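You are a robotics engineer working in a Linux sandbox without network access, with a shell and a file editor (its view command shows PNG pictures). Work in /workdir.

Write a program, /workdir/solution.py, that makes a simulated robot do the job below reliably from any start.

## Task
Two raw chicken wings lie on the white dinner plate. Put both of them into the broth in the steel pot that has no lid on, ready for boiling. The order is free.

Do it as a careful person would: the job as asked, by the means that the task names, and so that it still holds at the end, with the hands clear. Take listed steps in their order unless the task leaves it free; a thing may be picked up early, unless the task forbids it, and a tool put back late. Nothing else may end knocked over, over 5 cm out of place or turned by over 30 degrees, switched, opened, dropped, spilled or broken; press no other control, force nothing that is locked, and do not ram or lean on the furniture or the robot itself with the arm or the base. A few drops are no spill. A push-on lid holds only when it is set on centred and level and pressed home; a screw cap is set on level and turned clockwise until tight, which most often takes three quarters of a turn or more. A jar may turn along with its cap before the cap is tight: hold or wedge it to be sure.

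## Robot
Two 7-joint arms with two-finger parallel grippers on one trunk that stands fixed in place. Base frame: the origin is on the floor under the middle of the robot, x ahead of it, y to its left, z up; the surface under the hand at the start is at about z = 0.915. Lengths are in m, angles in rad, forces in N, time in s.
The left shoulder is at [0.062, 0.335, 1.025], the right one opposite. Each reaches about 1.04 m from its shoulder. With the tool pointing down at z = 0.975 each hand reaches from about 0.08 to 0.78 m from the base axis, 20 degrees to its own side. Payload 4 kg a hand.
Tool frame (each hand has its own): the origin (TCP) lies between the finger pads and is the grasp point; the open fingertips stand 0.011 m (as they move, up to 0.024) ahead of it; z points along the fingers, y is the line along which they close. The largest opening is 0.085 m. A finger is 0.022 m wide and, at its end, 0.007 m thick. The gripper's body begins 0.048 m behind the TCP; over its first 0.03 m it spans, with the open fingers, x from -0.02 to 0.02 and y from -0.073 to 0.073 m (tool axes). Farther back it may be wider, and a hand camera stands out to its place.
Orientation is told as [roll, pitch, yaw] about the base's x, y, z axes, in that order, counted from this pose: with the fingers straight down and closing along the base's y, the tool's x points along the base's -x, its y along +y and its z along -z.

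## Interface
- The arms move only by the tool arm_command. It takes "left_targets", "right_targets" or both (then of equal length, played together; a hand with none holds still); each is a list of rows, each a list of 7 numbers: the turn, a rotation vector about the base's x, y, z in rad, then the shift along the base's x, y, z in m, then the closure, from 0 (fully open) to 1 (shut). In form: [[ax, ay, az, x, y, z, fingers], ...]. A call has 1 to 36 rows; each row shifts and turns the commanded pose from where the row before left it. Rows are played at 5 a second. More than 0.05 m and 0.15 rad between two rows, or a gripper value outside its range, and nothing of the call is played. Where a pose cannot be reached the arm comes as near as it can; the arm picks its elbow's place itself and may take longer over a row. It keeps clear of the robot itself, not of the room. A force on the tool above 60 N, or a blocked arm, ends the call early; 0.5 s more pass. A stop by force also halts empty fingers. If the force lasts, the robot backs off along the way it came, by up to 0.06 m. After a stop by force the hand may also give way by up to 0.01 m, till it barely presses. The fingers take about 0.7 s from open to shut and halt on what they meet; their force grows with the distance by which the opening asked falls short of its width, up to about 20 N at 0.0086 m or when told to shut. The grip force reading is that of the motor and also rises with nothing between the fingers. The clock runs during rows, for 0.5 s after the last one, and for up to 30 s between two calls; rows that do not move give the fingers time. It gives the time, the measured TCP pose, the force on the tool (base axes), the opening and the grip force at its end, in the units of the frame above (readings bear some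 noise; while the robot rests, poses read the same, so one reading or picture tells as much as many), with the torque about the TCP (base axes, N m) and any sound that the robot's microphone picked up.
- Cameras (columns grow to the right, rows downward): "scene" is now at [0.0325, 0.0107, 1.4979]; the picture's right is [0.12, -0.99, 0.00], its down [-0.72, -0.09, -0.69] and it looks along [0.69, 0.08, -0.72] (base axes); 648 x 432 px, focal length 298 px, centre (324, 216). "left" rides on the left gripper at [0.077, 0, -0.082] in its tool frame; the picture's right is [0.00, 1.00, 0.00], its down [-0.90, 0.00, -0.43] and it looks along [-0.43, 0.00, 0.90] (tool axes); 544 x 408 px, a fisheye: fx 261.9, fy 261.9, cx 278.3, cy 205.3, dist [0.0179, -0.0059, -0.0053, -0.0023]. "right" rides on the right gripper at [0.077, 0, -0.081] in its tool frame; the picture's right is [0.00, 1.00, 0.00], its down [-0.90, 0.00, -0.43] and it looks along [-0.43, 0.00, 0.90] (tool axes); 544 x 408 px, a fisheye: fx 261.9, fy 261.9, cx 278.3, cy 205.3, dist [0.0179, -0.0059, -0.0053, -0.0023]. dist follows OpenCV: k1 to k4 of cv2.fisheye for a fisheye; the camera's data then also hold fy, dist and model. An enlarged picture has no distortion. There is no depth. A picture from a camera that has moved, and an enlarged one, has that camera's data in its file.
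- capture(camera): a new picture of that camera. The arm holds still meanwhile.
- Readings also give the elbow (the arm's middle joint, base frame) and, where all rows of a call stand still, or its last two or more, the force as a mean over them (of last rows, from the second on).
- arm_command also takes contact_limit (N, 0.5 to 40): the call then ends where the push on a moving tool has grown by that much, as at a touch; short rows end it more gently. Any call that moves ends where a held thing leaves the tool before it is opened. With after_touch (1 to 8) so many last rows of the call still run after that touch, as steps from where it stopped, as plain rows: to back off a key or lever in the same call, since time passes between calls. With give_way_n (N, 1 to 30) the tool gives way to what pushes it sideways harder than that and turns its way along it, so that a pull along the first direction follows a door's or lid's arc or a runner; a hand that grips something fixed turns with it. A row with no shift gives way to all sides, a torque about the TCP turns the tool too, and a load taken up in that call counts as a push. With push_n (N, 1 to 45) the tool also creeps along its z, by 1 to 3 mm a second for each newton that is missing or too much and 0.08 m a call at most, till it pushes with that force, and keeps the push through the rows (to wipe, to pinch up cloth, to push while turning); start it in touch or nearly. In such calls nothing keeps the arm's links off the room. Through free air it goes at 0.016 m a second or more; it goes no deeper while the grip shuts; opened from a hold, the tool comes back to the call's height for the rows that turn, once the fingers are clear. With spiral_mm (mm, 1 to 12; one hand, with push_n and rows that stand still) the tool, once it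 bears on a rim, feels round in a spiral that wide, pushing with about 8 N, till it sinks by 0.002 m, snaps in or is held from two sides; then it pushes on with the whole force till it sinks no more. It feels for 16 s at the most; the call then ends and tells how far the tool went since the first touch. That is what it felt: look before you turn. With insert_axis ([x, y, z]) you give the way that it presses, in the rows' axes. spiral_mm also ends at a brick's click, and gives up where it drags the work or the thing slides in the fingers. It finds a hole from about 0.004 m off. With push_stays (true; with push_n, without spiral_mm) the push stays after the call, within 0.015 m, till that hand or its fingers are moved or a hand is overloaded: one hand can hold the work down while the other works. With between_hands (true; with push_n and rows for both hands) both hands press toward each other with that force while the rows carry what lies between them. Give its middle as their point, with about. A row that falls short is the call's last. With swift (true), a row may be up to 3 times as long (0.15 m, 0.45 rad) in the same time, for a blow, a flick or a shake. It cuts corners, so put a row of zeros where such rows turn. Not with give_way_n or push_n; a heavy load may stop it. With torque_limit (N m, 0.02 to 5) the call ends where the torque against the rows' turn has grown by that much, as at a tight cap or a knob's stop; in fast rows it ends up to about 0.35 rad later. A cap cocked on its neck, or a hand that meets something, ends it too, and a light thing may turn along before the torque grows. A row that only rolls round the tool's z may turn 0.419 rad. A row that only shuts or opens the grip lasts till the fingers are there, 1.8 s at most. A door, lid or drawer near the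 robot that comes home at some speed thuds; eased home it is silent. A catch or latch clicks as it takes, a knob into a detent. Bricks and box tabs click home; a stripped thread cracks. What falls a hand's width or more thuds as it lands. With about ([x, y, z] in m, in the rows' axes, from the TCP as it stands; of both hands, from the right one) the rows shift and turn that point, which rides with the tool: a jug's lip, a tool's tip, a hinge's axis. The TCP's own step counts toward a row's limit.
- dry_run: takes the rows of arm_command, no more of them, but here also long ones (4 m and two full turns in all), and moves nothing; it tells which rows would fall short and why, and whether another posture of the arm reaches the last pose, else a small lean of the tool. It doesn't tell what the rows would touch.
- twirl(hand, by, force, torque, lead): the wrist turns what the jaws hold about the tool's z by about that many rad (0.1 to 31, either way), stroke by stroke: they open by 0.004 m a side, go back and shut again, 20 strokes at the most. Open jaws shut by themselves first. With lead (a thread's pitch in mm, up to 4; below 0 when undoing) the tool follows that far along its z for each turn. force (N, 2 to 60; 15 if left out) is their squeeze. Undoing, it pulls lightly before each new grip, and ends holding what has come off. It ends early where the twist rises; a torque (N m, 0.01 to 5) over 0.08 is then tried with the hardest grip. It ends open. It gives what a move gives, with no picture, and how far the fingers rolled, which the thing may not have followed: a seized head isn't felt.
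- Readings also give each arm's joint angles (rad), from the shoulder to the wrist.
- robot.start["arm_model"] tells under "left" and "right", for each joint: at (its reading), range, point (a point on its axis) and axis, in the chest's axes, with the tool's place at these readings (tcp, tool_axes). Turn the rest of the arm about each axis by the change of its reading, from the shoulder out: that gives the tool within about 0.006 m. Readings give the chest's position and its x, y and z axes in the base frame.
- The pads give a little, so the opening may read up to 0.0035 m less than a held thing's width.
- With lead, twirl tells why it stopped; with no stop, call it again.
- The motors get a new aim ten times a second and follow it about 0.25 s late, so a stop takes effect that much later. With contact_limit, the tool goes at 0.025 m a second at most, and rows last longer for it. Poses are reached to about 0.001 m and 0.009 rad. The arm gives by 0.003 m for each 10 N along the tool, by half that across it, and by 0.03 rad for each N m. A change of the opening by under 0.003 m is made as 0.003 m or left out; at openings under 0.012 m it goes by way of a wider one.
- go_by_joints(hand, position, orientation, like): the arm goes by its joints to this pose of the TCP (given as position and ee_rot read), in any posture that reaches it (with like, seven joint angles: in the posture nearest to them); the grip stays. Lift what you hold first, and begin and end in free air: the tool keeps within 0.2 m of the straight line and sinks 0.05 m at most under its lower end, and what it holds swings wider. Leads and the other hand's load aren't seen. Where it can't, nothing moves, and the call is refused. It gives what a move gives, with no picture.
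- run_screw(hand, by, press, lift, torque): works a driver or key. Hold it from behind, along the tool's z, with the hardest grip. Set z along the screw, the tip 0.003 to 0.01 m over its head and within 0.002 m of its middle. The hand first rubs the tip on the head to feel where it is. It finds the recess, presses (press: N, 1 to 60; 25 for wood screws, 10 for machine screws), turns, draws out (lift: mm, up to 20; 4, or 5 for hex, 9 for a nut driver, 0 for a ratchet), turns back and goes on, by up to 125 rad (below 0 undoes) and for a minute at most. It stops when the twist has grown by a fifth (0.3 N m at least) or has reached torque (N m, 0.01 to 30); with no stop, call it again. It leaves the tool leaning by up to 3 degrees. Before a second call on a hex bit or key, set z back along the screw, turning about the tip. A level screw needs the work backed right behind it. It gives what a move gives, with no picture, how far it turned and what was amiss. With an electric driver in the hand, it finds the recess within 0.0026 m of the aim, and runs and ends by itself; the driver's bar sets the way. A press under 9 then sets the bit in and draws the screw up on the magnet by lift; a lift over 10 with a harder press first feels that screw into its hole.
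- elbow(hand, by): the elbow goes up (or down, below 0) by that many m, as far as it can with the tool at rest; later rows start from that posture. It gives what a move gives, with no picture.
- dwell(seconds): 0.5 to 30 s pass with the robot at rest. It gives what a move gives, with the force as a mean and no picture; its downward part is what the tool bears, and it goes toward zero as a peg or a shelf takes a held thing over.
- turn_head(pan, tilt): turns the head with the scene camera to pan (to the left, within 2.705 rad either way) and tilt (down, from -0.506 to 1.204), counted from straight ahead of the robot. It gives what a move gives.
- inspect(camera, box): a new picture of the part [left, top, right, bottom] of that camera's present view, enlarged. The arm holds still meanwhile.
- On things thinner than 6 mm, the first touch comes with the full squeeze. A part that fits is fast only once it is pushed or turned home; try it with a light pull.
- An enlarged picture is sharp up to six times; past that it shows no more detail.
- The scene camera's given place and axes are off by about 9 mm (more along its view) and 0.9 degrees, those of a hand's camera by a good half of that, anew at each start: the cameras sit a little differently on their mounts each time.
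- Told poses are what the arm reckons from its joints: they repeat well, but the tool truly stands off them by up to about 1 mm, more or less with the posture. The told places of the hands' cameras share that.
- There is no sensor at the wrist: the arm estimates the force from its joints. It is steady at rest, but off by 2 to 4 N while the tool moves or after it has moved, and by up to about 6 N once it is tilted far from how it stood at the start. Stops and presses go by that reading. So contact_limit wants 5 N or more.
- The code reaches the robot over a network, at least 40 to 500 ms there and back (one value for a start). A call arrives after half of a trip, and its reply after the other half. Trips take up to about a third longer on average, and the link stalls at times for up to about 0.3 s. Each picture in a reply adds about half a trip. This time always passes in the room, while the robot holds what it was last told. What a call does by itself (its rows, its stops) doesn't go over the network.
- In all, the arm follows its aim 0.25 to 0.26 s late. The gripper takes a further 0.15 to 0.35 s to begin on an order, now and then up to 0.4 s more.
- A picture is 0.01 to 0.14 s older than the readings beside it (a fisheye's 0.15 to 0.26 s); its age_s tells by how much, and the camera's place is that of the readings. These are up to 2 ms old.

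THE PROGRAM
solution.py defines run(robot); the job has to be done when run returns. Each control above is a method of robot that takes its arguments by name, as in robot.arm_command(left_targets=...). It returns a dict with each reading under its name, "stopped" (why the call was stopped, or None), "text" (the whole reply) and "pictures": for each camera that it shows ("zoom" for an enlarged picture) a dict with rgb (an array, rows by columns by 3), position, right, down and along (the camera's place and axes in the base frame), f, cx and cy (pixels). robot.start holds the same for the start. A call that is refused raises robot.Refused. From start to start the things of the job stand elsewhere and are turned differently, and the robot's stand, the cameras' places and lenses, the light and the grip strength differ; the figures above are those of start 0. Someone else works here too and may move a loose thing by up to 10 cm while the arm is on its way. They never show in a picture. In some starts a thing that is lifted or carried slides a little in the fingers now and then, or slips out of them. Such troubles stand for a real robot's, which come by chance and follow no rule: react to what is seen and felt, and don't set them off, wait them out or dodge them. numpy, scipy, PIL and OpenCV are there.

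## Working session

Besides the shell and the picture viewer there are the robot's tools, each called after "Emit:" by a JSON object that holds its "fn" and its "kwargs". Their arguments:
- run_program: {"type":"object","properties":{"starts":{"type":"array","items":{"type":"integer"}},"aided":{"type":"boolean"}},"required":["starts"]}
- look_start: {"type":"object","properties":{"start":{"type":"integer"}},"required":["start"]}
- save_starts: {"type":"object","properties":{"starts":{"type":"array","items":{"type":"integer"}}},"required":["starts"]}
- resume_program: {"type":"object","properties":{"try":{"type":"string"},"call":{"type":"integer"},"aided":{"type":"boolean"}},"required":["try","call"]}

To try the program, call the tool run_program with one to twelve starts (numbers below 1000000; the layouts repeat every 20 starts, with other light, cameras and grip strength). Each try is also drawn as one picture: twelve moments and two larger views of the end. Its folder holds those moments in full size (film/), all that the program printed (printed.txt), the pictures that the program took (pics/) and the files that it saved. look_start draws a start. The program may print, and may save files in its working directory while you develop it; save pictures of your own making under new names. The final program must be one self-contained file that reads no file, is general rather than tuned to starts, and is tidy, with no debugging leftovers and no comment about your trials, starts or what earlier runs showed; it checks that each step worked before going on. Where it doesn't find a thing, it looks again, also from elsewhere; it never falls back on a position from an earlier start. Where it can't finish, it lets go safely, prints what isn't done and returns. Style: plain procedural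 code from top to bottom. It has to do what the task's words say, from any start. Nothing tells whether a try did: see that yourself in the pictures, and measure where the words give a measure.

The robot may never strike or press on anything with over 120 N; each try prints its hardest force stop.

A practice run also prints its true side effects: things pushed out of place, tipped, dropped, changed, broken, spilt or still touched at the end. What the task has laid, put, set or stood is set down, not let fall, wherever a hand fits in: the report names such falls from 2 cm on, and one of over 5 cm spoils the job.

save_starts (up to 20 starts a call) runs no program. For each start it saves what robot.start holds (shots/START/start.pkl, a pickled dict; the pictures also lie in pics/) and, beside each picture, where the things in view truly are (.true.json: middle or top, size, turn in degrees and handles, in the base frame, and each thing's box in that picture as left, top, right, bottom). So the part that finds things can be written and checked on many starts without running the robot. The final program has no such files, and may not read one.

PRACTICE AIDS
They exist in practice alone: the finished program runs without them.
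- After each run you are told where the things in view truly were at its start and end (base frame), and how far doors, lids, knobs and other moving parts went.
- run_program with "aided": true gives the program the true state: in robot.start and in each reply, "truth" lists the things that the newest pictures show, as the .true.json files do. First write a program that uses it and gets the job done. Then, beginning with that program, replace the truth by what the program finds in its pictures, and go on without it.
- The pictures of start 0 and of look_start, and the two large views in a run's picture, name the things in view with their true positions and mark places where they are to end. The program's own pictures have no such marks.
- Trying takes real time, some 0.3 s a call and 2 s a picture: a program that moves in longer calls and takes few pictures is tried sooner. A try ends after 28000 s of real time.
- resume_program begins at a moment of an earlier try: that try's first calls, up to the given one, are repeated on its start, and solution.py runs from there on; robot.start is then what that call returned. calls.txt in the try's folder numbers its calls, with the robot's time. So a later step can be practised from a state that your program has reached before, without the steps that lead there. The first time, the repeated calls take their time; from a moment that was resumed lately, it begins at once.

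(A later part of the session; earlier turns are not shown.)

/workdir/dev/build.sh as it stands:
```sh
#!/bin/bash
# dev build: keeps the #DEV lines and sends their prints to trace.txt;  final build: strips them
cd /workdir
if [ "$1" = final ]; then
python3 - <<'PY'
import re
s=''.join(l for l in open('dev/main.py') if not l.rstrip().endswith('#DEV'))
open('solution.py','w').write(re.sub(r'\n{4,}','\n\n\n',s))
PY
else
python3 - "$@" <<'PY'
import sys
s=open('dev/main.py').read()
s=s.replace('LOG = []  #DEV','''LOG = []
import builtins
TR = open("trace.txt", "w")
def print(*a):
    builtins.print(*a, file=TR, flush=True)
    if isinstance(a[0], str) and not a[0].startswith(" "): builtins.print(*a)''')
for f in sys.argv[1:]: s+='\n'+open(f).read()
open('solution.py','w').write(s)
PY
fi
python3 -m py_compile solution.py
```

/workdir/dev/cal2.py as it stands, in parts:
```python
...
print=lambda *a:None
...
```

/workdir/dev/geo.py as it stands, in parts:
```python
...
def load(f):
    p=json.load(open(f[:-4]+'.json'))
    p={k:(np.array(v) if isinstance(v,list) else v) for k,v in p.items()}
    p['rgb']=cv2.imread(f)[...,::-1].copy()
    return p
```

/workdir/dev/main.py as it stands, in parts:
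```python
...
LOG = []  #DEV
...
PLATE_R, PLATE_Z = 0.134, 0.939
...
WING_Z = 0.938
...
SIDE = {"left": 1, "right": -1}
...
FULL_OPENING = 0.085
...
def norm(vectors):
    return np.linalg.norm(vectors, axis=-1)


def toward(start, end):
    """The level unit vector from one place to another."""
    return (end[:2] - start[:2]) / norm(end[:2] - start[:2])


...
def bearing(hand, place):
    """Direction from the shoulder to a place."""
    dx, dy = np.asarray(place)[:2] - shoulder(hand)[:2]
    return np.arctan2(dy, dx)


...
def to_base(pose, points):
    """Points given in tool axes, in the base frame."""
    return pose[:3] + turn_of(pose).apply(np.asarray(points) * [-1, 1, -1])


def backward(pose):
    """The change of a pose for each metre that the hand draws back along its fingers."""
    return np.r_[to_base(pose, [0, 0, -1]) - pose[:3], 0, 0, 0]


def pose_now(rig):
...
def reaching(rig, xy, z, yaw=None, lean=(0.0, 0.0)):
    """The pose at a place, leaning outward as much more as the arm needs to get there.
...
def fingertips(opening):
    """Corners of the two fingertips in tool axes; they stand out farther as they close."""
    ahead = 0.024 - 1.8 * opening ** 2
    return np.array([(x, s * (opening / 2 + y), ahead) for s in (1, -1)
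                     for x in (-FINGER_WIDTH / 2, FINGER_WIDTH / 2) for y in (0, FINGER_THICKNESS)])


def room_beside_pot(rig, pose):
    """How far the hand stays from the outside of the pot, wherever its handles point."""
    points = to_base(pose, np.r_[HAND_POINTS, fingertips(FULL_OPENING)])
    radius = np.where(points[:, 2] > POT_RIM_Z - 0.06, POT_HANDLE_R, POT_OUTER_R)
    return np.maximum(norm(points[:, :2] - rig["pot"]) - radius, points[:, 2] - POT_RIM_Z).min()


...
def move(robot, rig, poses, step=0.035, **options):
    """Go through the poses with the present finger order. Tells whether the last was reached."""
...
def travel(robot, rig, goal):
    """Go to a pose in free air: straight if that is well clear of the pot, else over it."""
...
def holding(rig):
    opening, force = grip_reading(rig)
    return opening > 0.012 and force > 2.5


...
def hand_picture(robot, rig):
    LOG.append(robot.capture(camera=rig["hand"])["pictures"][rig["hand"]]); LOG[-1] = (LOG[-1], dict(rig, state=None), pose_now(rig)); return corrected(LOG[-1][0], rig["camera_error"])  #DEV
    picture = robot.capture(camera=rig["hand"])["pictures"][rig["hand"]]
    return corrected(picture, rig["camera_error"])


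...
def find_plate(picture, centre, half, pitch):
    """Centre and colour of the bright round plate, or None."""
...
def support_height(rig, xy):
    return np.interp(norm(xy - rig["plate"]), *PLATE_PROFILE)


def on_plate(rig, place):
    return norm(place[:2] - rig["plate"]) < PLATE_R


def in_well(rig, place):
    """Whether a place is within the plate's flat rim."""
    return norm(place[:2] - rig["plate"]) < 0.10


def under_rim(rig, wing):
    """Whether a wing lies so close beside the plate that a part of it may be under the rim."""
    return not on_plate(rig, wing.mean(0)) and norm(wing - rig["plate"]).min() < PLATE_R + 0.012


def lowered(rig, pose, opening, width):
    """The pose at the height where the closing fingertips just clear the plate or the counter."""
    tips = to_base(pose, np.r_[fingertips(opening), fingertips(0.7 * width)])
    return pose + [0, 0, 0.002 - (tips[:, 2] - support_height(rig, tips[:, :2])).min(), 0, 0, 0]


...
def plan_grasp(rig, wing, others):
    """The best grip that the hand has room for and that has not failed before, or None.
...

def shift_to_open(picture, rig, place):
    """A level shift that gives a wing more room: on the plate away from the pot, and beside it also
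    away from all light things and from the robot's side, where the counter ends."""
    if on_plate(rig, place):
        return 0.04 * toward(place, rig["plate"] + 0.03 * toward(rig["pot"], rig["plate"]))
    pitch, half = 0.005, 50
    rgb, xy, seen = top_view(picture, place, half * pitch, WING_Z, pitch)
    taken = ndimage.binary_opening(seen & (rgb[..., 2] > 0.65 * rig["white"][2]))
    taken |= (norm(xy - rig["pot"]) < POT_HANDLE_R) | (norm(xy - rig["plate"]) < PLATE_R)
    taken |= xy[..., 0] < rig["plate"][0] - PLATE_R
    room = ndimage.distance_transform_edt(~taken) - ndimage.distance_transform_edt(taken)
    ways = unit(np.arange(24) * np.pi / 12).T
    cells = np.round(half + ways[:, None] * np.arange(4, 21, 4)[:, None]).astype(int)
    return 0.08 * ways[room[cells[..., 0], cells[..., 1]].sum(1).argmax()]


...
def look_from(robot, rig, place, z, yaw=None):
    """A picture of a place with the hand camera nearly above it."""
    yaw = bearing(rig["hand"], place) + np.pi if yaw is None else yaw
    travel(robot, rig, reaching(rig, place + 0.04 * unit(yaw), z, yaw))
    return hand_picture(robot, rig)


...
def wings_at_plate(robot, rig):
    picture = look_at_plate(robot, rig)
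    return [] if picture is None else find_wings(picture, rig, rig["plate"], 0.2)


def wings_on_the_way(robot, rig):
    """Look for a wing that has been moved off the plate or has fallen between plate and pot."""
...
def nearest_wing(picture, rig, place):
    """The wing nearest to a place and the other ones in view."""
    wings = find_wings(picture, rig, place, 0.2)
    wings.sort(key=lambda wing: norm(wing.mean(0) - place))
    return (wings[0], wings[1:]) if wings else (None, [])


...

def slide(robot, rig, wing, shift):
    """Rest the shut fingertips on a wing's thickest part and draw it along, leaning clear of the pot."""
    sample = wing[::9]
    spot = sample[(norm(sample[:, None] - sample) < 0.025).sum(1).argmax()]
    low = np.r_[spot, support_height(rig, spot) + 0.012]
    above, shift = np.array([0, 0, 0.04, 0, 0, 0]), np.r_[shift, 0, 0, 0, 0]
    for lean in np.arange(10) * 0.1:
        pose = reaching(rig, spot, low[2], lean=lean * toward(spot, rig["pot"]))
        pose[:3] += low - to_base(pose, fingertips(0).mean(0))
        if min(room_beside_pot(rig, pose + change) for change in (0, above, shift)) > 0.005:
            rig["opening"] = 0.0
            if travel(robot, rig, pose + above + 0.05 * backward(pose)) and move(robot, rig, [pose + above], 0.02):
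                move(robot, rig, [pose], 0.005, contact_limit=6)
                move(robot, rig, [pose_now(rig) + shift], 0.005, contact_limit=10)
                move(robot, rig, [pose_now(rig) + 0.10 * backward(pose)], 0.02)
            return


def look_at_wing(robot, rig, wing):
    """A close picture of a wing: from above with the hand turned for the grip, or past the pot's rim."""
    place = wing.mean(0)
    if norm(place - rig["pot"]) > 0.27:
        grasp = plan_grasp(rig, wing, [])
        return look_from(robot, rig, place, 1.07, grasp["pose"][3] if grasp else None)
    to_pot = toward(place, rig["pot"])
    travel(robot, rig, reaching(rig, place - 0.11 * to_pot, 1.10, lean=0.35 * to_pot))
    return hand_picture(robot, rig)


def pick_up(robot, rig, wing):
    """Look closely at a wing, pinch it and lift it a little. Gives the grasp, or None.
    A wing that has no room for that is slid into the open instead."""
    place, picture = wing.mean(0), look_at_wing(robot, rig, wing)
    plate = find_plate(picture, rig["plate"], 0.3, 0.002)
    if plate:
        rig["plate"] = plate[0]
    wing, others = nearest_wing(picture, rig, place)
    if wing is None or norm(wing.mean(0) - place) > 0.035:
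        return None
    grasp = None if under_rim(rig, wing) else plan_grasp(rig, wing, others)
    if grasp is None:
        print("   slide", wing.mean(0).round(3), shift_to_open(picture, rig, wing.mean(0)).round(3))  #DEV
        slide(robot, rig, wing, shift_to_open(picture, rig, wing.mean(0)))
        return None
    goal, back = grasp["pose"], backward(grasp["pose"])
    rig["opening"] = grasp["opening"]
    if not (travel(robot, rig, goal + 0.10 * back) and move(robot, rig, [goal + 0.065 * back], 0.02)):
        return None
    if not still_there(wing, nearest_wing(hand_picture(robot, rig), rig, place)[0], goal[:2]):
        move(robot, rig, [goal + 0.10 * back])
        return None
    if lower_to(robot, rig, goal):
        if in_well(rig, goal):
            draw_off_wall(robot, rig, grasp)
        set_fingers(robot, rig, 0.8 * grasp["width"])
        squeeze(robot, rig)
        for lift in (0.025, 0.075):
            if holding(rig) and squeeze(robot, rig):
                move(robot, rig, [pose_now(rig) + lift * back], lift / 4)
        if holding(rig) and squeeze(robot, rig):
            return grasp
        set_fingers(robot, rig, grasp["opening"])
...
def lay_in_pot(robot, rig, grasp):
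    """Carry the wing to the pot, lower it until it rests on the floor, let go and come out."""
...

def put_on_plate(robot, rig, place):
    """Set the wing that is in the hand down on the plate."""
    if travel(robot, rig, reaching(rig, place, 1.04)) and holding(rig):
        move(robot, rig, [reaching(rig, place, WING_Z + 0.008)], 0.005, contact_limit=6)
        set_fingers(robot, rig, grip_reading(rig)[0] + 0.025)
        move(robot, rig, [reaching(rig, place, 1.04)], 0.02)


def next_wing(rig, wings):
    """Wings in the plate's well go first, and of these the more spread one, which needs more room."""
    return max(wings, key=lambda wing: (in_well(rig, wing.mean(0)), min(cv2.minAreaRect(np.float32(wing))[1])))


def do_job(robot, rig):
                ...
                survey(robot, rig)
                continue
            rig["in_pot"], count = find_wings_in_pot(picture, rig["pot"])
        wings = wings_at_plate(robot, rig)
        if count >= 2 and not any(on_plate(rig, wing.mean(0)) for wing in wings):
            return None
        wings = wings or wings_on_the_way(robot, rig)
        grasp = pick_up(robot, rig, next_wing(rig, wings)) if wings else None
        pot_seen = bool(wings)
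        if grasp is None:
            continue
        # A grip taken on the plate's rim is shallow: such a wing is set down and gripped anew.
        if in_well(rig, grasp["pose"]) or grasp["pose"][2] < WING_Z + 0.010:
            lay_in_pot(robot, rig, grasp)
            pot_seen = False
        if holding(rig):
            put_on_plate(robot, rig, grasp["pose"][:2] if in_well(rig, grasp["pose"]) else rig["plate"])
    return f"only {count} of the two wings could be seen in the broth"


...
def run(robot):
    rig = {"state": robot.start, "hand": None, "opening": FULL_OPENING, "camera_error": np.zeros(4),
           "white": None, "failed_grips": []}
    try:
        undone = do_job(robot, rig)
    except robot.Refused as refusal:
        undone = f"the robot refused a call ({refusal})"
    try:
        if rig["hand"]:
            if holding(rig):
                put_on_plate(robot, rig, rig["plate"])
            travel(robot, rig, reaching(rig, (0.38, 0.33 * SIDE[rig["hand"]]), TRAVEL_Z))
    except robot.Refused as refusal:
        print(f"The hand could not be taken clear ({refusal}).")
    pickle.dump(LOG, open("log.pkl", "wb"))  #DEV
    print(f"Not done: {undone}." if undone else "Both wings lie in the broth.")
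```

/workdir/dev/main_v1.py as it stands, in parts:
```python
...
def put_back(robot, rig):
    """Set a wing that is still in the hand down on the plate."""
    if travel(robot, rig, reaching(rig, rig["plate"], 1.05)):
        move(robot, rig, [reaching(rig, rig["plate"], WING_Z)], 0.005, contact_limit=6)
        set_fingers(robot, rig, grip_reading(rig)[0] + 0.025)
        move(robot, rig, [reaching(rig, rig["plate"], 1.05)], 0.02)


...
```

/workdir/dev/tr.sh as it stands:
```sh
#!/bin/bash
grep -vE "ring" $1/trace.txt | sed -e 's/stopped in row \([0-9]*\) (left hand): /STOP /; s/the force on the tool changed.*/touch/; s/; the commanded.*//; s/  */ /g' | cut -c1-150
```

View /workdir/dev/o.png

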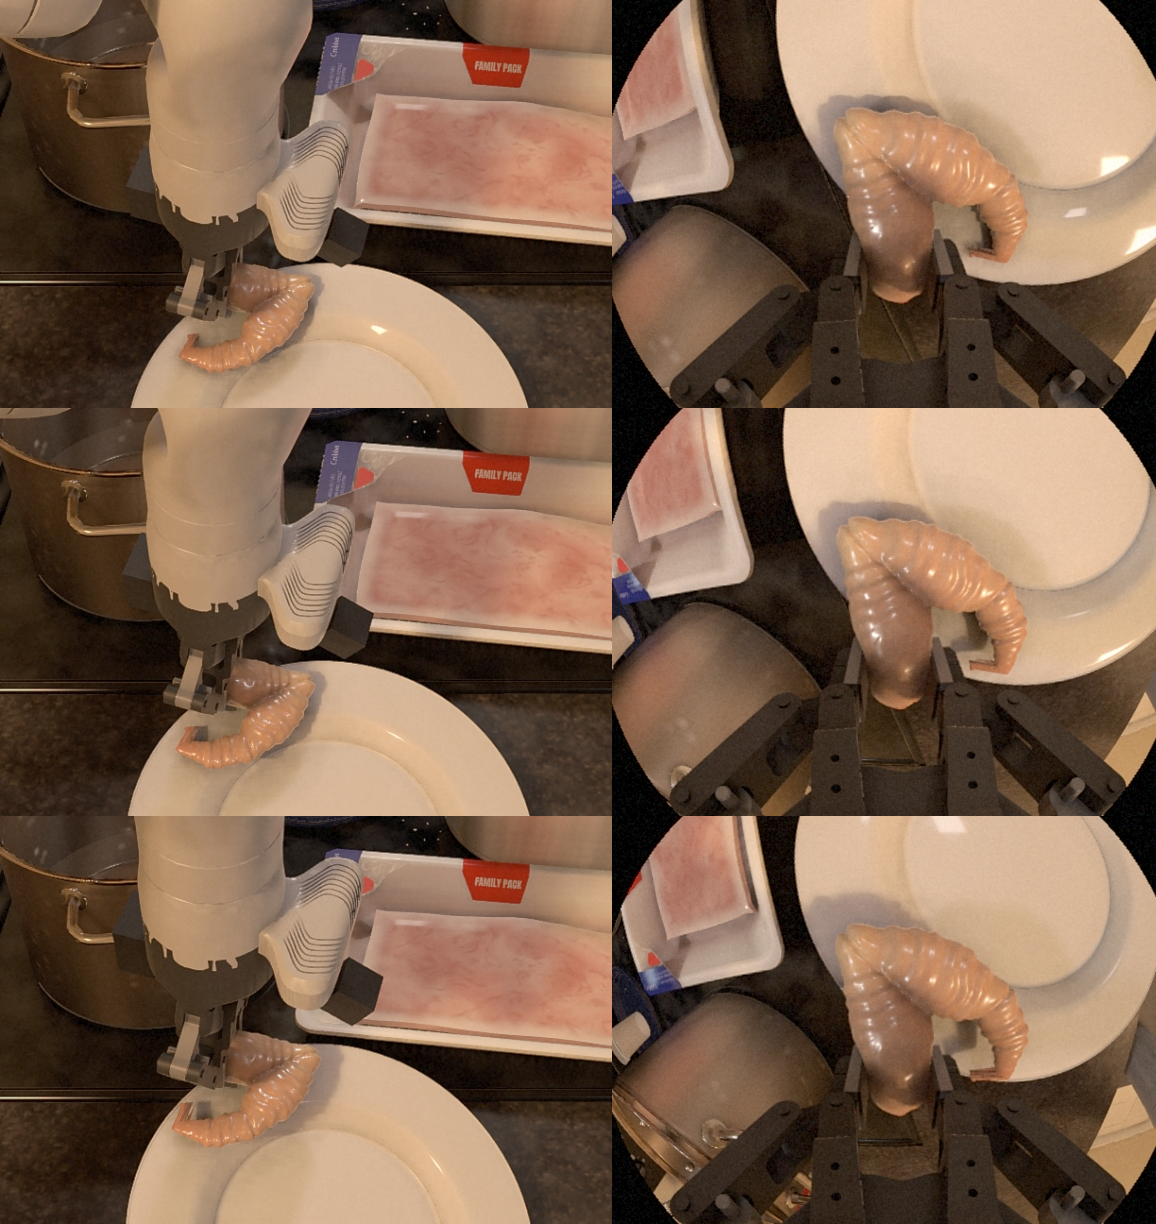

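```bash
cd /workdir && python3 - <<'PY'
s=open('dev/main.py').read()
def rep(a,b):
    global s
    assert s.count(a)==1,(s.count(a),a)
    s=s.replace(a,b)
a=s.index('def in_well(rig'); b=s.index('def lowered(')
s=s[:a]+'''def in_well(rig, wing):
    """Whether a wing lies within the plate's flat rim."""
    return norm(wing.mean(0) - rig["plate"]) < 0.085


def at_rim(rig, wing):
    """Whether a wing lies on or under the plate's rim, where it could lift the plate with it."""
    return not in_well(rig, wing) and norm(wing - rig["plate"]).min() < PLATE_R + 0.012


'''+s[b:]
rep('''def shift_to_open(picture, rig, place):
    """A level shift that gives a wing more room: on the plate away from the pot, and beside it also
    away from all light things and from the robot's side, where the counter ends."""
    if on_plate(rig, place):
        return 0.04 * toward(place, rig["plate"] + 0.03 * toward(rig["pot"], rig["plate"]))
    pitch, half = 0.005, 50
''','''def shift_to_open(picture, rig, wing):
    """A level shift that gives a wing more room. On the plate it leads into the well. Elsewhere it
    leads away from the pot, from all light things and from the robot's side, where the counter ends."""
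    place = wing.mean(0)
    if in_well(rig, wing) or norm(wing - rig["plate"]).max() < PLATE_R:
        return 0.05 * toward(place, rig["plate"] + 0.03 * toward(rig["pot"], rig["plate"]))
    pitch, half = 0.005, 50
''')
a=s.index('def slide(robot'); b=s.index('def look_at_wing(')
s=s[:a]+'''def slide(robot, rig, wing, shift):
    """Press the shut fingertips lightly on a wing and draw it along."""
    shift = np.r_[shift, 0, 0, 0, 0]
    pose = plan_press(rig, wing, shift)
    if pose is None:
        return
    above = pose + [0, 0, 0.04, 0, 0, 0]
    rig["opening"] = 0.0
    if travel(robot, rig, above + 0.05 * backward(pose)) and move(robot, rig, [above], 0.02):
        move(robot, rig, [pose], 0.005, contact_limit=6)
        here = pose_now(rig)
        move(robot, rig, [here] * 3 + [here + shift], 0.006, push_n=5, insert_axis=[0, 0, -1])
        move(robot, rig, [pose_now(rig) + 0.10 * backward(pose)], 0.02)


'''+s[b:]
rep('''def shift_to_open(picture''','''def plan_press(rig, wing, shift):
    """A pose with the shut fingertips in a wing's thickest part that leans clear of the pot, or None."""
    sample = wing[::9]
    flesh = (norm(sample[:, None] - sample) < 0.025).sum(1)
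    spot = sample[np.argmax(flesh * (norm(sample - rig["pot"]) > 0.155))]
    low = np.r_[spot, support_height(rig, spot) + 0.012]
    for lean in np.arange(10) * 0.1:
        for turn in (0, -0.8, -1.6):
            yaw = bearing(rig["hand"], spot) + np.pi + turn * SIDE[rig["hand"]]
            pose = reaching(rig, spot, low[2], yaw, lean * toward(spot, rig["pot"]))
            pose[:3] += low - to_base(pose, fingertips(0).mean(0))
            if min(room_beside_pot(rig, pose + change) for change in (0, [0, 0, 0.04, 0, 0, 0], shift)) > 0.005:
                return pose
    return None


def shift_to_open(picture''')
rep('''None if under_rim(rig, wing) else''','''None if at_rim(rig, wing) else''')
s=s.replace('shift_to_open(picture, rig, wing.mean(0))','shift_to_open(picture, rig, wing)')
rep('''        if in_well(rig, goal):
            draw_off_wall''','''        if in_well(rig, wing):
            draw_off_wall''')
rep('''(in_well(rig, wing.mean(0)), min(''','''(in_well(rig, wing), min(''')
a=s.index('        pot_seen = bool(wings)'); b=s.index('    return f"only {count}')
s=s[:a]+'''        pot_seen = bool(wings) and grasp is None
        if grasp:
            lay_in_pot(robot, rig, grasp)
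        if holding(rig):
            put_back(robot, rig, grasp["pose"][:2])
'''+s[b:]
rep('''def put_on_plate(robot, rig, place):
    """Set the wing that is in the hand down on the plate."""''','''def put_back(robot, rig, place):
    """Set the wing that is in the hand down at a place on the plate or the counter."""''')
rep('''        move(robot, rig, [reaching(rig, place, WING_Z + 0.008)], 0.005, contact_limit=6)''','''        move(robot, rig, [reaching(rig, place, support_height(rig, place) + 0.024)], 0.005, contact_limit=6)''')
rep('''put_on_plate(robot, rig, rig["plate"])''','''put_back(robot, rig, rig["plate"])''')
open('dev/main.py','w').write(s)
PY
cat > dev/t_resume.py <<'EOF'
def run(robot):
    R = RIG
    rig = {"state": robot.dwell(seconds=0.5), "hand": "left", "opening": FULL_OPENING, "failed_grips": [], **{k: np.array(v) for k, v in R.items()}}
    for k in range(6):
        rig["opening"] = FULL_OPENING
        wings = wings_at_plate(robot, rig) or wings_on_the_way(robot, rig)
        if not wings: print("no wing"); break
        if pick_up(robot, rig, next_wing(rig, wings)): print("picked"); break
    pickle.dump(LOG, open("log.pkl", "wb"))
EOF
cat > dev/res.sh <<'EOF'
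#!/bin/bash
cd /workdir
python3 - $1 <<'PY'
import pickle,sys,numpy as np
r=pickle.load(open(f'runs/{sys.argv[1]}/log.pkl','rb'))[8][1]
open('dev/t_rig.py','w').write('RIG = '+repr({k:np.round(r[k],4).tolist() for k in ('plate','pot','white','camera_error')})+'\n')
PY
dev/build.sh dev/t_rig.py dev/t_resume.py
EOF
chmod +x dev/res.sh; dev/res.sh 013_start28; awk '$2>117 && $2<128' runs/013_start28/calls.txt;  echo; awk '$2>144 && $2<156' runs/013_start30/calls.txt; echo; awk '$2>160 && $2<172' runs/013_start32/calls.txt;echo; awk '$2>108 && $2<114' runs/013_start29/calls.txt
```

```text
55 117.4 s arm_command
56 117.8 s capture
57 121.2 s arm_command
58 121.6 s capture
59 123.7 s arm_command
60 124.1 s capture
61 126.5 s arm_command

90 144.2 s arm_command
91 144.3 s capture
92 147.7 s arm_command
93 147.7 s capture
94 149.2 s arm_command
95 149.3 s capture
96 151.3 s arm_command
97 153.2 s arm_command
98 155.1 s arm_command

91 161.7 s arm_command
92 161.9 s capture
93 164.7 s arm_command
94 164.8 s capture
95 166.5 s arm_command
96 166.7 s capture
97 168.5 s arm_command
98 168.6 s capture
99 170.3 s arm_command
100 170.4 s capture

54 108.2 s capture
55 111.1 s arm_command
56 111.3 s capture
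57 113.6 s arm_command
58 113.8 s capture
```

Emit:
{"fn": "resume_program", "kwargs": {"try": "013_start28", "call": 58}}

```text
start 28: the program ran to its end; ended at 200 s after 43 calls; force stops 0; side effects: wing is still touched; picture: runs/015_start28/film.png
truly, at the start (base frame, m): chicken wing middle [0.414, -0.07, 0.938]; stock pot middle [0.68, 0.083, 1.003], turned -90.0 degrees; chicken wing middle [0.317, -0.072, 0.936]; dinner plate middle [0.36, -0.07, 0.927], turned -90.0 degrees; salt canister lid middle [0.789, 0.377, 1.06], turned -28.0 degrees; red salt canister middle [0.789, 0.377, 0.989], turned -28.0 degrees
truly, at the end (base frame, m): stock pot middle [0.68, 0.083, 1.003], turned -90.0 degrees; chicken wing middle [0.448, 0.17, 1.027]; dinner plate middle [0.367, -0.059, 0.927], turned -76.0 degrees; salt canister lid middle [0.789, 0.377, 1.06], turned -28.0 degrees; red salt canister middle [0.789, 0.377, 0.989], turned -28.0 degrees; top pantry drawers pan drawer middle [0.447, -0.13, 0.782], slid to 0.0 (shut 0.0, open 0.475); foam meat tray middle [0.623, -0.231, 0.938], turned -97.0 degrees; soaked meat pad middle [0.622, -0.233, 0.922], its own corners [[0.566, -0.091, 0.921], [0.529, -0.347, 0.921], [0.669, -0.37, 0.928], [0.708, -0.118, 0.925]], 100% lying open
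truly, parts that move: top pantry drawers pan drawer slides from 0 (shut) to 475 (open) mm: 0 at the start, 0 to 0 on the way, 0 at the end; left rear knob turns from 180 (shut) to 0 (open) degrees: 180 at the start, 180 to 180 on the way, 180 at the end; left front knob turns from 180 (shut) to 0 (open) degrees: 180 at the start, 180 to 180 on the way, 180 at the end; middle pantry drawers pan drawer slides from 0 (shut) to 475 (open) mm: 0 at the start, 0 to 0 on the way, 0 at the end; timer start button slides from 0 (shut) to 4 (open) mm: -0 at the start, -0 to -0 on the way, -0 at the end
picked
```

```bash
cd /workdir && dev/tr.sh runs/015_start28 | grep -v blob; dev/res.sh 013_start30
```

```text
124.4 move [ 0.337 -0.041 1.15 2.209 -0.001 0.002] [1.1, 0.7, -0.2] 0.085 0.0851 0.0 
126.9 move [ 0.379 -0.025 1.101 2.305 0.331 0.114] [0.2, 1.4, 0.1] 0.085 0.0851 0.1 
 slide [0.482 0.013] [-0.021 0.077]
131.1 move [0.468 0.003 1.037 0.901 0.282 0.101] [-0.8, -1.0, 0.2] 0.0 0.0 35.6 
132.8 move [0.481 0.007 0.99 0.902 0.279 0.101] [1.4, -0.2, 0.4] 0.0 0.0 35.4 
134.9 move [0.481 0.006 0.973 0.898 0.288 0.102] [0.9, -0.9, 0.6] 0.0 0.0 35.3 STOP touch
139.3 move [0.46 0.083 0.965 0.896 0.289 0.102] [1.2, -2.1, -0.5] 0.0 0.0 35.5 
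141.2 move [0.432 0.074 1.06 0.897 0.288 0.1 ] [2.9, -0.1, -1.7] 0.0 0.0 35.1 
144.6 move [ 0.337 -0.039 1.149 2.215 -0.002 0.003] [2.5, 0.6, 1.1] 0.085 0.0847 0.1 
147.8 move [ 0.361 0.085 1.101 2.458 0.348 -0.009] [1.3, -1.3, -0.3] 0.085 0.0847 0.1 
150.3 move [ 0.342 -0.027 1.151 2.237 0.004 -0.002] [1.0, 2.6, -0.7] 0.085 0.0847 0.1 
152.9 move [ 0.36 0.086 1.1 2.459 0.349 -0.006] [1.2, -2.1, 0.5] 0.085 0.0847 0.0 
155.4 move [ 0.342 -0.03 1.15 2.239 0.002 0.004] [0.8, 2.1, -0.7] 0.085 0.0847 0.1 
157.9 move [ 0.36 0.085 1.099 2.453 0.347 -0.01 ] [1.2, -1.2, 0.5] 0.085 0.0847 0.0 
 slide [0.463 0.086] [-0.021 0.077]
161.5 move [0.439 0.082 1.032 2.606 0.505 0.002] [-1.0, 1.0, -0.7] 0.0 0.0 31.2 
163.0 move [ 0.463 0.082 0.988 2.598 0.494 -0.002] [1.2, -0.4, 0.6] 0.0 0.0 30.4 
165.7 move [ 0.463 0.081 0.96 2.594 0.502 -0.005] [0.4, -1.9, 1.9] 0.0 0.0 31.1 STOP touch
170.1 move [ 0.442 0.157 0.957 2.596 0.503 -0.008] [2.4, -1.9, 4.9] 0.0 0.0 34.2 
172.0 move [ 0.393 0.158 1.042 2.594 0.506 -0.008] [1.9, -1.0, -0.5] 0.0 0.0 31.1 
174.5 move [ 0.343 -0.028 1.15 2.246 -0.003 0.007] [0.6, 1.2, 0.1] 0.085 0.0851 0.0 
177.2 move [ 0.494 0.032 1.2 2.534 0.063 -0.05 ] [1.6, 0.2, -0.9] 0.085 0.0851 0.1 
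179.9 move [ 0.428 0.163 1.2 2.723 0.005 -0. ] [1.8, 0.5, -0.4] 0.085 0.0851 0.0 
182.5 move [ 0.339 0.201 1.1 2.707 0.334 -0.115] [2.0, -1.0, -0.3] 0.085 0.0851 0.0 
 grasp 9.3 [0.442 0.194 0.94 2.182 0. 0. ] 0.041 0.054
186.2 move [0.441 0.194 1.041 2.18 0.001 0.006] [2.3, 0.9, -1.1] 0.054 0.0543 0.0 
188.2 move [ 0.442 0.194 1.004 2.182 -0.001 -0.003] [0.4, 0.3, 0.8] 0.054 0.0543 0.2 
192.5 move [ 0.442 0.193 0.938 2.182 -0.002 -0.002] [1.6, 0.1, 2.2] 0.054 0.0543 0.0 
194.0 fingers [ 0.442 0.193 0.939 2.181 -0. 0.006] [1.9, 0.2, 3.2] 0.0328 0.0343 4.2 
196.1 fingers [0.442 0.193 0.94 2.182 0.002 0.004] [1.4, 0.6, 3.8] 0.0249 0.0275 14.5 
198.0 move [0.442 0.194 0.964 2.182 0.002 0.005] [2.1, -0.6, -2.8] 0.0249 0.0273 14.0 
199.9 move [0.442 0.193 1.039 2.182 0.002 0.005] [1.0, 0.4, -2.2] 0.0249 0.0273 13.8 
picked
```

```bash
cd /workdir && python3 - <<'PY'
s=open('dev/main.py').read()
a=s.index('def look_at_wing('); b=s.index('    grasp = None if at_rim')
s=s[:a]+'''def look_at_wing(robot, rig, wing):
    """Take a close picture of a wing, from above with the hand turned for the grip or past the pot's
    rim, and follow it if it has been moved. Gives the picture, the wing and the other wings."""
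    for _ in range(3):
        place = wing.mean(0)
        if norm(place - rig["pot"]) > 0.27:
            grasp = plan_grasp(rig, wing, [])
            picture = look_from(robot, rig, place, 1.07, grasp["pose"][3] if grasp else None)
        else:
            to_pot = toward(place, rig["pot"])
            travel(robot, rig, reaching(rig, place - 0.11 * to_pot, 1.10, lean=0.35 * to_pot))
            picture = hand_picture(robot, rig)
        plate = find_plate(picture, rig["plate"], 0.3, 0.002)
        if plate:
            rig["plate"] = plate[0]
        wing, others = nearest_wing(picture, rig, place)
        if wing is None or norm(wing.mean(0) - place) < 0.035:
            break
    return picture, wing, others


def pick_up(robot, rig, wing):
    """Look closely at a wing, pinch it and lift it a little. Gives the grasp, or None.
    A wing that has no room for that is slid into the open instead."""
    picture, wing, others = look_at_wing(robot, rig, wing)
    if wing is None:
        return None
'''+s[b:]
s=s.replace('nearest_wing(hand_picture(robot, rig), rig, place)[0], goal[:2])','nearest_wing(hand_picture(robot, rig), rig, wing.mean(0))[0], goal[:2])')
open('dev/main.py','w').write(s)
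PY
dev/res.sh 013_start30
```

```text
(no output)
```

Emit:
{"fn": "resume_program", "kwargs": {"try": "013_start30", "call": 93}}

```text
start 30: the program ran to its end; ended at 250 s after 55 calls; force stops 0; side effects: wing was dropped, not set down; chicken wing was let fall 24 cm into its place; picture: runs/016_start30/film.png
truly, at the start (base frame, m): chicken wing middle [0.414, -0.12, 0.938]; stock pot middle [0.68, 0.033, 1.003], turned -90.0 degrees; chicken wing middle [0.317, -0.122, 0.936]; dinner plate middle [0.36, -0.12, 0.927], turned -90.0 degrees; salt canister lid middle [0.789, 0.327, 1.06], turned -28.0 degrees; trivet middle [0.62, 0.64, 0.924], turned -90.0 degrees; red salt canister middle [0.789, 0.327, 0.989], turned -28.0 degrees
truly, at the end (base frame, m): chicken wing middle [0.532, -0.026, 0.932]; stock pot middle [0.68, 0.033, 1.003], turned -90.0 degrees; dinner plate middle [0.36, -0.12, 0.927], turned -90.0 degrees; top pantry drawers pan drawer middle [0.447, -0.18, 0.782], slid to 0.0 (shut 0.0, open 0.475); foam meat tray middle [0.624, -0.283, 0.938], turned -98.0 degrees; soaked meat pad middle [0.624, -0.285, 0.923], its own corners [[0.568, -0.143, 0.921], [0.53, -0.398, 0.921], [0.67, -0.423, 0.928], [0.71, -0.17, 0.925]], 100% lying open
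truly, parts that move: top pantry drawers pan drawer slides from 0 (shut) to 475 (open) mm: 0 at the start, 0 to 0 on the way, 0 at the end; left rear knob turns from 180 (shut) to 0 (open) degrees: 180 at the start, 180 to 180 on the way, 180 at the end; left front knob turns from 180 (shut) to 0 (open) degrees: 180 at the start, 180 to 180 on the way, 180 at the end; middle pantry drawers pan drawer slides from 0 (shut) to 475 (open) mm: 0 at the start, 0 to 0 on the way, 0 at the end; timer start button slides from 0 (shut) to 4 (open) mm: -0 at the start, -0 to -0 on the way, -0 at the end
```

```bash
cd /workdir && dev/tr.sh runs/016_start30 | grep -v blob; dev/res.sh 013_start29
```

```text
149.6 move [ 0.339 -0.087 1.151 2.159 0.002 0.001] [1.5, 1.9, -1.6] 0.085 0.0847 0.1 
151.2 move [ 0.404 -0.08 1.1 2.266 0.32 0.124] [2.7, 0.5, -1.8] 0.085 0.0847 0.1 
 slide [ 0.508 -0.04 ] [-0.04 0.069]
154.3 move [ 0.475 -0.065 1.031 0.835 0.46 0.198] [0.3, -0.9, -1.0] 0.0 0.0 17.8 
155.5 move [ 0.497 -0.056 0.989 0.838 0.455 0.206] [0.1, 0.0, -2.4] 0.0 0.0 18.0 
157.5 move [ 0.497 -0.056 0.969 0.837 0.458 0.203] [-0.2, 0.2, 0.6] 0.0 0.0 17.8 STOP touch
161.6 move [0.456 0.014 0.953 0.837 0.457 0.204] [1.0, 0.0, 0.4] 0.0 0.0 17.7 
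163.1 move [ 0.412 -0.006 1.041 0.839 0.455 0.203] [-0.8, 0.6, -1.2] 0.0 0.0 17.9 
166.1 move [ 0.341 -0.088 1.151 2.157 -0.002 -0.001] [-0.3, -0.5, -0.8] 0.085 0.0852 0.0 
167.6 move [ 0.419 -0.072 1.1 2.301 0.324 0.13 ] [0.0, 0.0, -0.5] 0.085 0.0852 0.0 
 slide [ 0.524 -0.032] [-0.057 0.057]
171.2 move [ 0.479 -0.054 1.022 0.868 0.643 0.258] [-0.4, -0.9, -0.7] 0.0 0.0 17.4 
172.4 move [ 0.51 -0.043 0.985 0.879 0.649 0.264] [2.5, -0.8, -1.9] 0.0 0.0 16.9 
174.3 move [ 0.51 -0.043 0.967 0.88 0.656 0.268] [1.6, 0.9, 1.0] 0.0 0.0 16.9 STOP touch
178.3 move [0.454 0.014 0.95 0.879 0.649 0.268] [1.2, 0.3, -2.1] 0.0 0.0 17.0 
179.8 move [ 0.394 -0.011 1.026 0.878 0.647 0.267] [1.2, 1.9, -2.8] 0.0 0.0 17.3 
183.0 move [ 0.341 -0.089 1.15 2.163 0.002 0.002] [0.2, 2.5, 0.1] 0.085 0.0852 0.1 
184.7 move [ 0.421 -0.078 1.1 2.289 0.318 0.129] [0.6, 1.8, -1.6] 0.085 0.0852 0.1 
 slide [ 0.525 -0.037] [-0.057 0.057]
188.2 move [ 0.48 -0.058 1.024 0.87 0.644 0.274] [0.6, -1.1, -1.9] 0.0 0.0 18.9 
189.3 move [ 0.51 -0.046 0.985 0.87 0.644 0.274] [0.7, 0.9, -0.2] 0.0 0.0 18.7 
191.3 move [ 0.511 -0.046 0.965 0.875 0.651 0.273] [0.2, -1.2, 3.5] 0.0 0.0 18.6 STOP touch
195.2 move [0.454 0.01 0.947 0.869 0.644 0.277] [0.8, 1.1, -1.7] 0.0 0.0 18.5 
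197.0 move [ 0.394 -0.015 1.024 0.869 0.642 0.276] [0.4, 0.4, -1.5] 0.0 0.0 19.1 
200.2 move [ 0.339 -0.09 1.149 2.159 0.001 0.003] [-1.5, 0.1, 1.7] 0.085 0.0852 0.1 
201.7 move [ 0.423 -0.082 1.1 2.287 0.321 0.138] [1.2, -0.6, -0.3] 0.085 0.0852 0.1 
 slide [ 0.527 -0.038] [-0.057 0.057]
205.3 move [ 0.483 -0.065 1.028 0.86 0.538 0.253] [0.6, 1.0, 0.6] 0.0 0.0 18.5 
206.7 move [ 0.508 -0.054 0.987 0.855 0.548 0.255] [0.4, 1.2, -1.0] 0.0 0.0 18.5 
208.9 move [ 0.508 -0.054 0.963 0.855 0.543 0.255] [0.4, 0.0, 1.7] 0.0 0.0 18.0 STOP touch
212.9 move [0.452 0.002 0.948 0.854 0.542 0.253] [1.7, -0.5, -0.1] 0.0 0.0 18.1 
214.4 move [ 0.401 -0.022 1.031 0.854 0.539 0.253] [1.8, -0.8, -2.7] 0.0 0.0 18.4 
217.4 move [ 0.338 -0.088 1.15 2.159 -0. 0.004] [1.3, 0.2, 0.1] 0.085 0.0852 0.1 
219.1 move [ 0.415 -0.067 1.1 2.301 0.33 0.116] [-0.3, -0.5, -0.9] 0.085 0.0852 0.0 
 slide [ 0.52 -0.03] [-0.057 0.057]
222.6 move [ 0.478 -0.055 1.028 0.858 0.555 0.229] [0.4, -0.1, -2.3] 0.0 0.0 17.7 
223.9 move [ 0.504 -0.045 0.987 0.859 0.556 0.229] [1.7, -1.0, -1.0] 0.0 0.0 17.2 
226.0 move [ 0.504 -0.046 0.964 0.861 0.563 0.227] [1.3, -0.3, 2.0] 0.0 0.0 17.6 STOP touch
230.0 move [0.448 0.011 0.943 0.862 0.556 0.225] [0.9, -1.2, -1.9] 0.0 0.0 17.8 
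231.5 move [ 0.395 -0.011 1.026 0.86 0.555 0.222] [-0.1, -0.2, -1.7] 0.0 0.0 17.8 
234.5 move [ 0.339 -0.09 1.149 2.159 -0.003 0.001] [-0.1, 2.4, -0.1] 0.085 0.0852 0.1 
236.0 move [ 0.419 -0.067 1.1 2.299 0.329 0.118] [1.5, 0.4, -1.6] 0.085 0.0847 0.1 
 slide [ 0.524 -0.03 ] [-0.057 0.057]
239.4 move [ 0.48 -0.052 1.028 0.875 0.56 0.22 ] [1.2, 0.9, -0.8] 0.0 0.0 17.0 
241.3 move [ 0.504 -0.041 0.988 0.864 0.565 0.215] [0.4, 1.5, -0.9] 0.0 0.0 16.9 
243.5 move [ 0.506 -0.042 0.964 0.866 0.56 0.215] [2.6, 0.5, 0.9] 0.0 0.0 16.4 STOP touch
247.4 move [0.45 0.015 0.941 0.863 0.556 0.219] [1.5, 1.5, -1.1] 0.0 0.0 17.4 
249.9 move [ 0.397 -0.006 1.023 0.864 0.553 0.219] [-0.2, -0.9, -2.9] 0.0 0.0 17.0 
```

Emit:
{"fn": "resume_program", "kwargs": {"try": "013_start29", "call": 56}}

```text
start 29: the program ran to its end; ended at 200 s after 48 calls; force stops 0; side effects: wing is still touched; picture: runs/017_start29/film.png
truly, at the start (base frame, m): chicken wing middle [0.414, -0.02, 0.938]; stock pot middle [0.68, 0.133, 1.003], turned -90.0 degrees; chicken wing middle [0.317, -0.022, 0.936]; foam meat tray middle [0.623, -0.181, 0.938], turned -97.0 degrees; soaked meat pad middle [0.622, -0.183, 0.922], its own corners [[0.566, -0.041, 0.921], [0.529, -0.297, 0.921], [0.669, -0.32, 0.928], [0.708, -0.068, 0.925]], 100% lying open; dinner plate middle [0.36, -0.02, 0.927], turned -90.0 degrees; tongs middle [0.656, -0.545, 0.93], turned 0.0 degrees; salt canister lid middle [0.789, 0.427, 1.06], turned -28.0 degrees; top pantry drawers pan drawer middle [0.447, -0.08, 0.782], slid to 0.0 (shut 0.0, open 0.475)
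truly, at the end (base frame, m): stock pot middle [0.68, 0.133, 1.003], turned -90.0 degrees; chicken wing middle [0.463, 0.185, 1.027]; dinner plate middle [0.365, -0.024, 0.927], turned -85.0 degrees; top pantry drawers pan drawer middle [0.447, -0.08, 0.782], slid to 0.0 (shut 0.0, open 0.475); salt canister lid middle [0.789, 0.427, 1.06], turned -28.0 degrees; red salt canister middle [0.789, 0.427, 0.989], turned -28.0 degrees; foam meat tray middle [0.623, -0.181, 0.938], turned -97.0 degrees; soaked meat pad middle [0.622, -0.183, 0.922], its own corners [[0.566, -0.041, 0.921], [0.529, -0.297, 0.921], [0.669, -0.32, 0.928], [0.708, -0.068, 0.925]], 100% lying open; tongs middle [0.656, -0.545, 0.93], turned 0.0 degrees
truly, parts that move: top pantry drawers pan drawer slides from 0 (shut) to 475 (open) mm: 0 at the start, 0 to 0 on the way, 0 at the end; left rear knob turns from 180 (shut) to 0 (open) degrees: 180 at the start, 180 to 180 on the way, 180 at the end; left front knob turns from 180 (shut) to 0 (open) degrees: 180 at the start, 180 to 180 on the way, 180 at the end; middle pantry drawers pan drawer slides from 0 (shut) to 475 (open) mm: 0 at the start, 0 to 0 on the way, 0 at the end; timer start button slides from 0 (shut) to 4 (open) mm: -0 at the start, -0 to -0 on the way, -0 at the end
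picked
```

```bash
cd /workdir && dev/tr.sh runs/017_start29 | grep -v blob
```

```text
114.3 move [ 0.335 0.008 1.151 2.283 -0.004 0.002] [-0.6, 0.9, -1.5] 0.085 0.0853 0.0 
116.1 move [0.344 0.007 1.101 2.285 0.326 0.122] [-2.4, -0.4, -0.6] 0.085 0.0853 0.1 
 slide [0.45 0.047] [0.021 0.077]
117.9 move [0.434 0.016 1.058 2.501 0.36 0.17 ] [-1.1, -0.8, -2.0] 0.0 0.0 1.7 
119.2 move [0.451 0.025 1.012 2.497 0.365 0.171] [-1.4, 0.6, -1.8] 0.0 0.0 36.1 
121.7 move [0.45 0.023 0.982 2.495 0.365 0.17 ] [1.1, -0.6, 0.9] 0.0 0.0 36.4 STOP touch
125.8 move [0.472 0.102 0.968 2.495 0.367 0.166] [-0.5, -1.1, 0.3] 0.0 0.0 34.7 
127.7 move [0.436 0.084 1.06 2.495 0.367 0.166] [-1.3, -1.3, -2.3] 0.0 0.0 36.3 
129.4 move [ 0.336 0.011 1.15 2.278 -0.002 -0.001] [-0.4, -0.4, -1.4] 0.085 0.0853 0.0 
131.4 move [0.351 0.094 1.1 2.462 0.345 0.035] [-0.7, -1.9, -1.5] 0.085 0.0853 0.1 
 slide [0.461 0.11 ] [-0.021 0.077]
135.0 move [0.448 0.106 1.038 1.047 0.306 0.037] [-1.0, -1.2, -2.2] 0.0 0.0 36.1 
136.3 move [0.462 0.109 0.989 1.044 0.295 0.031] [-1.6, -1.9, -0.9] 0.0 0.0 36.0 
138.4 move [0.463 0.108 0.968 1.044 0.298 0.032] [-1.1, -2.7, 1.7] 0.0 0.0 36.1 STOP touch
142.6 move [0.442 0.184 0.96 1.043 0.302 0.027] [-0.9, -1.4, 2.0] 0.0 0.0 34.7 
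144.3 move [0.411 0.182 1.053 1.051 0.301 0.032] [-1.4, -0.4, -1.5] 0.0 0.0 36.3 
147.2 move [0.339 0.006 1.15 2.278 0.002 0.001] [-2.2, -0.3, 0.0] 0.085 0.0853 0.1 
149.4 move [ 0.346 0.173 1.1 2.642 0.348 -0.044] [-2.1, -0.9, -1.6] 0.085 0.0853 0.0 
 grasp 9.53 [0.464 0.209 0.94 5.149 0. 0. ] 0.041 0.0545
155.0 move [0.465 0.21 1.039 5.145 0.005 0. ] [0.2, -0.2, -0.6] 0.0545 0.0545 0.0 
156.1 move [ 0.464 0.21 1.004 5.148 -0.005 0.002] [-0.8, -2.0, -1.2] 0.0545 0.0545 0.0 
157.6 move [0.463 0.209 1.04 5.149 0. 0. ] [-3.6, -0.2, -2.0] 0.0545 0.0545 0.0 
163.1 move [ 0.341 0.007 1.15 2.286 -0.002 -0.001] [-1.6, -0.8, 0.6] 0.085 0.0853 0.1 
165.4 move [ 0.345 0.174 1.1 2.644 0.348 -0.038] [-1.3, -0.6, -1.3] 0.085 0.0853 0.0 
 grasp 9.35 [0.466 0.2 0.939 1.484 0. 0. ] 0.05 0.064
170.4 move [ 0.467 0.199 1.039 1.487 -0.002 0.003] [0.3, -3.1, 0.3] 0.064 0.0644 0.1 
171.5 move [ 0.467 0.2 1.003 1.478 -0. -0.005] [-0.2, -0.9, -1.4] 0.064 0.0644 0.2 
173.2 move [0.466 0.199 1.039 1.487 0. 0.002] [0.6, -1.4, -2.7] 0.064 0.0644 0.1 
176.7 move [ 0.339 0.009 1.149 2.285 -0.001 0.002] [-2.5, 0.3, -0.4] 0.085 0.0853 0.0 
179.7 move [ 0.346 0.173 1.101 2.636 0.351 -0.042] [0.2, -1.1, -0.8] 0.085 0.0853 0.1 
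 grasp 9.67 [0.463 0.208 0.94 5.149 0. 0. ] 0.041 0.055
186.0 move [ 0.462 0.209 1.039 5.15 -0.001 0.002] [-0.2, -2.1, -0.8] 0.055 0.0551 0.1 
187.3 move [ 0.463 0.208 1.005 5.149 0.002 -0.005] [-2.9, 0.5, 0.1] 0.055 0.0551 0.0 
191.2 move [0.463 0.208 0.939 5.149 0.002 0.001] [-0.2, 0.1, -1.1] 0.055 0.0551 0.0 
192.7 fingers [0.464 0.208 0.94 5.149 0.003 0.001] [-0.4, 0.3, -0.1] 0.0328 0.0328 6.0 
194.5 fingers [ 0.464 0.208 0.94 5.149 -0.002 -0.001] [0.5, -0.2, 0.0] 0.0265 0.0304 6.3 
196.3 fingers [ 0.464 0.208 0.941 5.149 0.003 -0.001] [0.4, -0.3, 2.1] 0.0205 0.0241 25.5 
198.0 move [ 0.463 0.208 0.964 5.149 0.003 -0.001] [-0.3, -0.1, -2.5] 0.0205 0.0235 24.2 
199.6 move [0.463 0.208 1.039 5.149 0.002 0.001] [-0.4, -0.9, -3.4] 0.0205 0.0235 23.9 
picked
```

```bash
cd /workdir && python3 - <<'PY'
s=open('dev/main.py').read()
a=s.index('def plan_press('); b=s.index('    low = np.r_[spot')
s=s[:a]+'''def plan_press(rig, wing, shift):
    """A pose with the shut fingertips on a wing's trailing side that leans clear of the pot, or None."""
    way = shift[:2] / norm(shift)
    along, across = ((wing - wing.mean(0)) @ [way, way[::-1] * [1, -1]]).T
    spot = wing[np.argmin(along + 3 * abs(across) + (norm(wing - rig["pot"]) < 0.155))] + 0.008 * way
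'''+s[b:]
open('dev/main.py','w').write(s)
import numpy as np
way=np.array([0.6,0.8]); print(np.array([[0.6,0.8],[-0.8,0.6]])@[way, way[::-1]*[1,-1]])
PY
dev/res.sh 013_start30
```

```text
[[ 1.00000000e+00 -2.66453526e-17]
 [ 2.66453526e-17 -1.00000000e+00]]
```

Emit:
{"fn": "resume_program", "kwargs": {"try": "013_start30", "call": 93}}

```text
start 30: the program ran to its end; ended at 201 s after 34 calls; force stops 0; side effects: wing is still touched; picture: runs/018_start30/film.png
truly, at the start (base frame, m): chicken wing middle [0.414, -0.12, 0.938]; stock pot middle [0.68, 0.033, 1.003], turned -90.0 degrees; chicken wing middle [0.317, -0.122, 0.936]; dinner plate middle [0.36, -0.12, 0.927], turned -90.0 degrees; salt canister lid middle [0.789, 0.327, 1.06], turned -28.0 degrees; trivet middle [0.62, 0.64, 0.924], turned -90.0 degrees; red salt canister middle [0.789, 0.327, 0.989], turned -28.0 degrees
truly, at the end (base frame, m): chicken wing middle [0.432, 0.089, 1.031]; stock pot middle [0.68, 0.033, 1.003], turned -90.0 degrees; dinner plate middle [0.36, -0.12, 0.927], turned -90.0 degrees; top pantry drawers pan drawer middle [0.447, -0.18, 0.782], slid to 0.0 (shut 0.0, open 0.475); foam meat tray middle [0.624, -0.283, 0.938], turned -98.0 degrees; soaked meat pad middle [0.624, -0.285, 0.923], its own corners [[0.568, -0.143, 0.921], [0.53, -0.398, 0.921], [0.67, -0.423, 0.928], [0.71, -0.17, 0.925]], 100% lying open; salt canister lid middle [0.789, 0.327, 1.06], turned -28.0 degrees; red salt canister middle [0.789, 0.327, 0.989], turned -28.0 degrees
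truly, parts that move: top pantry drawers pan drawer slides from 0 (shut) to 475 (open) mm: 0 at the start, 0 to 0 on the way, 0 at the end; middle pantry drawers pan drawer slides from 0 (shut) to 475 (open) mm: 0 at the start, 0 to 0 on the way, 0 at the end
picked
```

```bash
cd /workdir && dev/tr.sh runs/018_start30 | grep -E "slide|touch|grasp|pick"; dev/res.sh 013_start29
```

```text
 slide [ 0.509 -0.041] [-0.04 0.069]
158.1 move [ 0.508 -0.068 0.962 0.843 0.534 0.289] [2.0, -0.2, 1.0] 0.0 0.0 17.5 STOP touch
 slide [0.467 0.025] [-0.04 0.069]
173.8 move [0.47 0.004 0.965 2.48 0.402 0.039] [1.4, 1.1, 1.8] 0.0 0.0 13.1 STOP touch
 grasp 10.8 [0.433 0.087 0.939 0.96 0. 0. ] 0.048 0.064
picked
```

Emit:
{"fn": "resume_program", "kwargs": {"try": "013_start29", "call": 56}}

```text
start 29: the program ran to its end; ended at 188 s after 42 calls; force stops 0; side effects: wing is still touched; picture: runs/019_start29/film.png
truly, at the start (base frame, m): chicken wing middle [0.414, -0.02, 0.938]; stock pot middle [0.68, 0.133, 1.003], turned -90.0 degrees; chicken wing middle [0.317, -0.022, 0.936]; foam meat tray middle [0.623, -0.181, 0.938], turned -97.0 degrees; soaked meat pad middle [0.622, -0.183, 0.922], its own corners [[0.566, -0.041, 0.921], [0.529, -0.297, 0.921], [0.669, -0.32, 0.928], [0.708, -0.068, 0.925]], 100% lying open; dinner plate middle [0.36, -0.02, 0.927], turned -90.0 degrees; tongs middle [0.656, -0.545, 0.93], turned 0.0 degrees; salt canister lid middle [0.789, 0.427, 1.06], turned -28.0 degrees; top pantry drawers pan drawer middle [0.447, -0.08, 0.782], slid to 0.0 (shut 0.0, open 0.475)
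truly, at the end (base frame, m): stock pot middle [0.68, 0.133, 1.003], turned -90.0 degrees; chicken wing middle [0.415, 0.23, 1.027]; dinner plate middle [0.371, -0.023, 0.927], turned -79.0 degrees; top pantry drawers pan drawer middle [0.447, -0.08, 0.782], slid to 0.0 (shut 0.0, open 0.475); salt canister lid middle [0.789, 0.427, 1.06], turned -28.0 degrees; red salt canister middle [0.789, 0.427, 0.989], turned -28.0 degrees; tongs middle [0.656, -0.545, 0.93], turned 0.0 degrees
truly, parts that move: top pantry drawers pan drawer slides from 0 (shut) to 475 (open) mm: 0 at the start, 0 to 0 on the way, 0 at the end; middle pantry drawers pan drawer slides from 0 (shut) to 475 (open) mm: 0 at the start, 0 to 0 on the way, 0 at the end
picked
```

```bash
cd /workdir && dev/tr.sh runs/019_start29 | grep -E "slide|touch|grasp|pick"
```

```text
 slide [0.45 0.047] [0.021 0.077]
123.8 move [0.44 0.013 0.978 0.855 0.091 0.051] [-1.6, -0.8, 1.1] 0.0 0.0 35.0 STOP touch
 slide [0.464 0.094] [-0.021 0.077]
142.8 move [0.468 0.061 0.98 0.971 0.19 0.057] [-2.1, -0.9, 1.7] 0.0 0.0 36.4 STOP touch
 slide [0.409 0.146] [0. 0.08]
160.3 move [ 0.409 0.118 0.956 2.601 0.003 -0.004] [-1.7, 0.8, 1.0] 0.0 0.0 33.6 STOP touch
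 grasp 10.12 [0.407 0.242 0.939 2.793 0. 0. ] 0.044 0.058
 grasp 9.57 [0.4 0.244 0.94 2.793 0. 0. ] 0.041 0.054
picked
```

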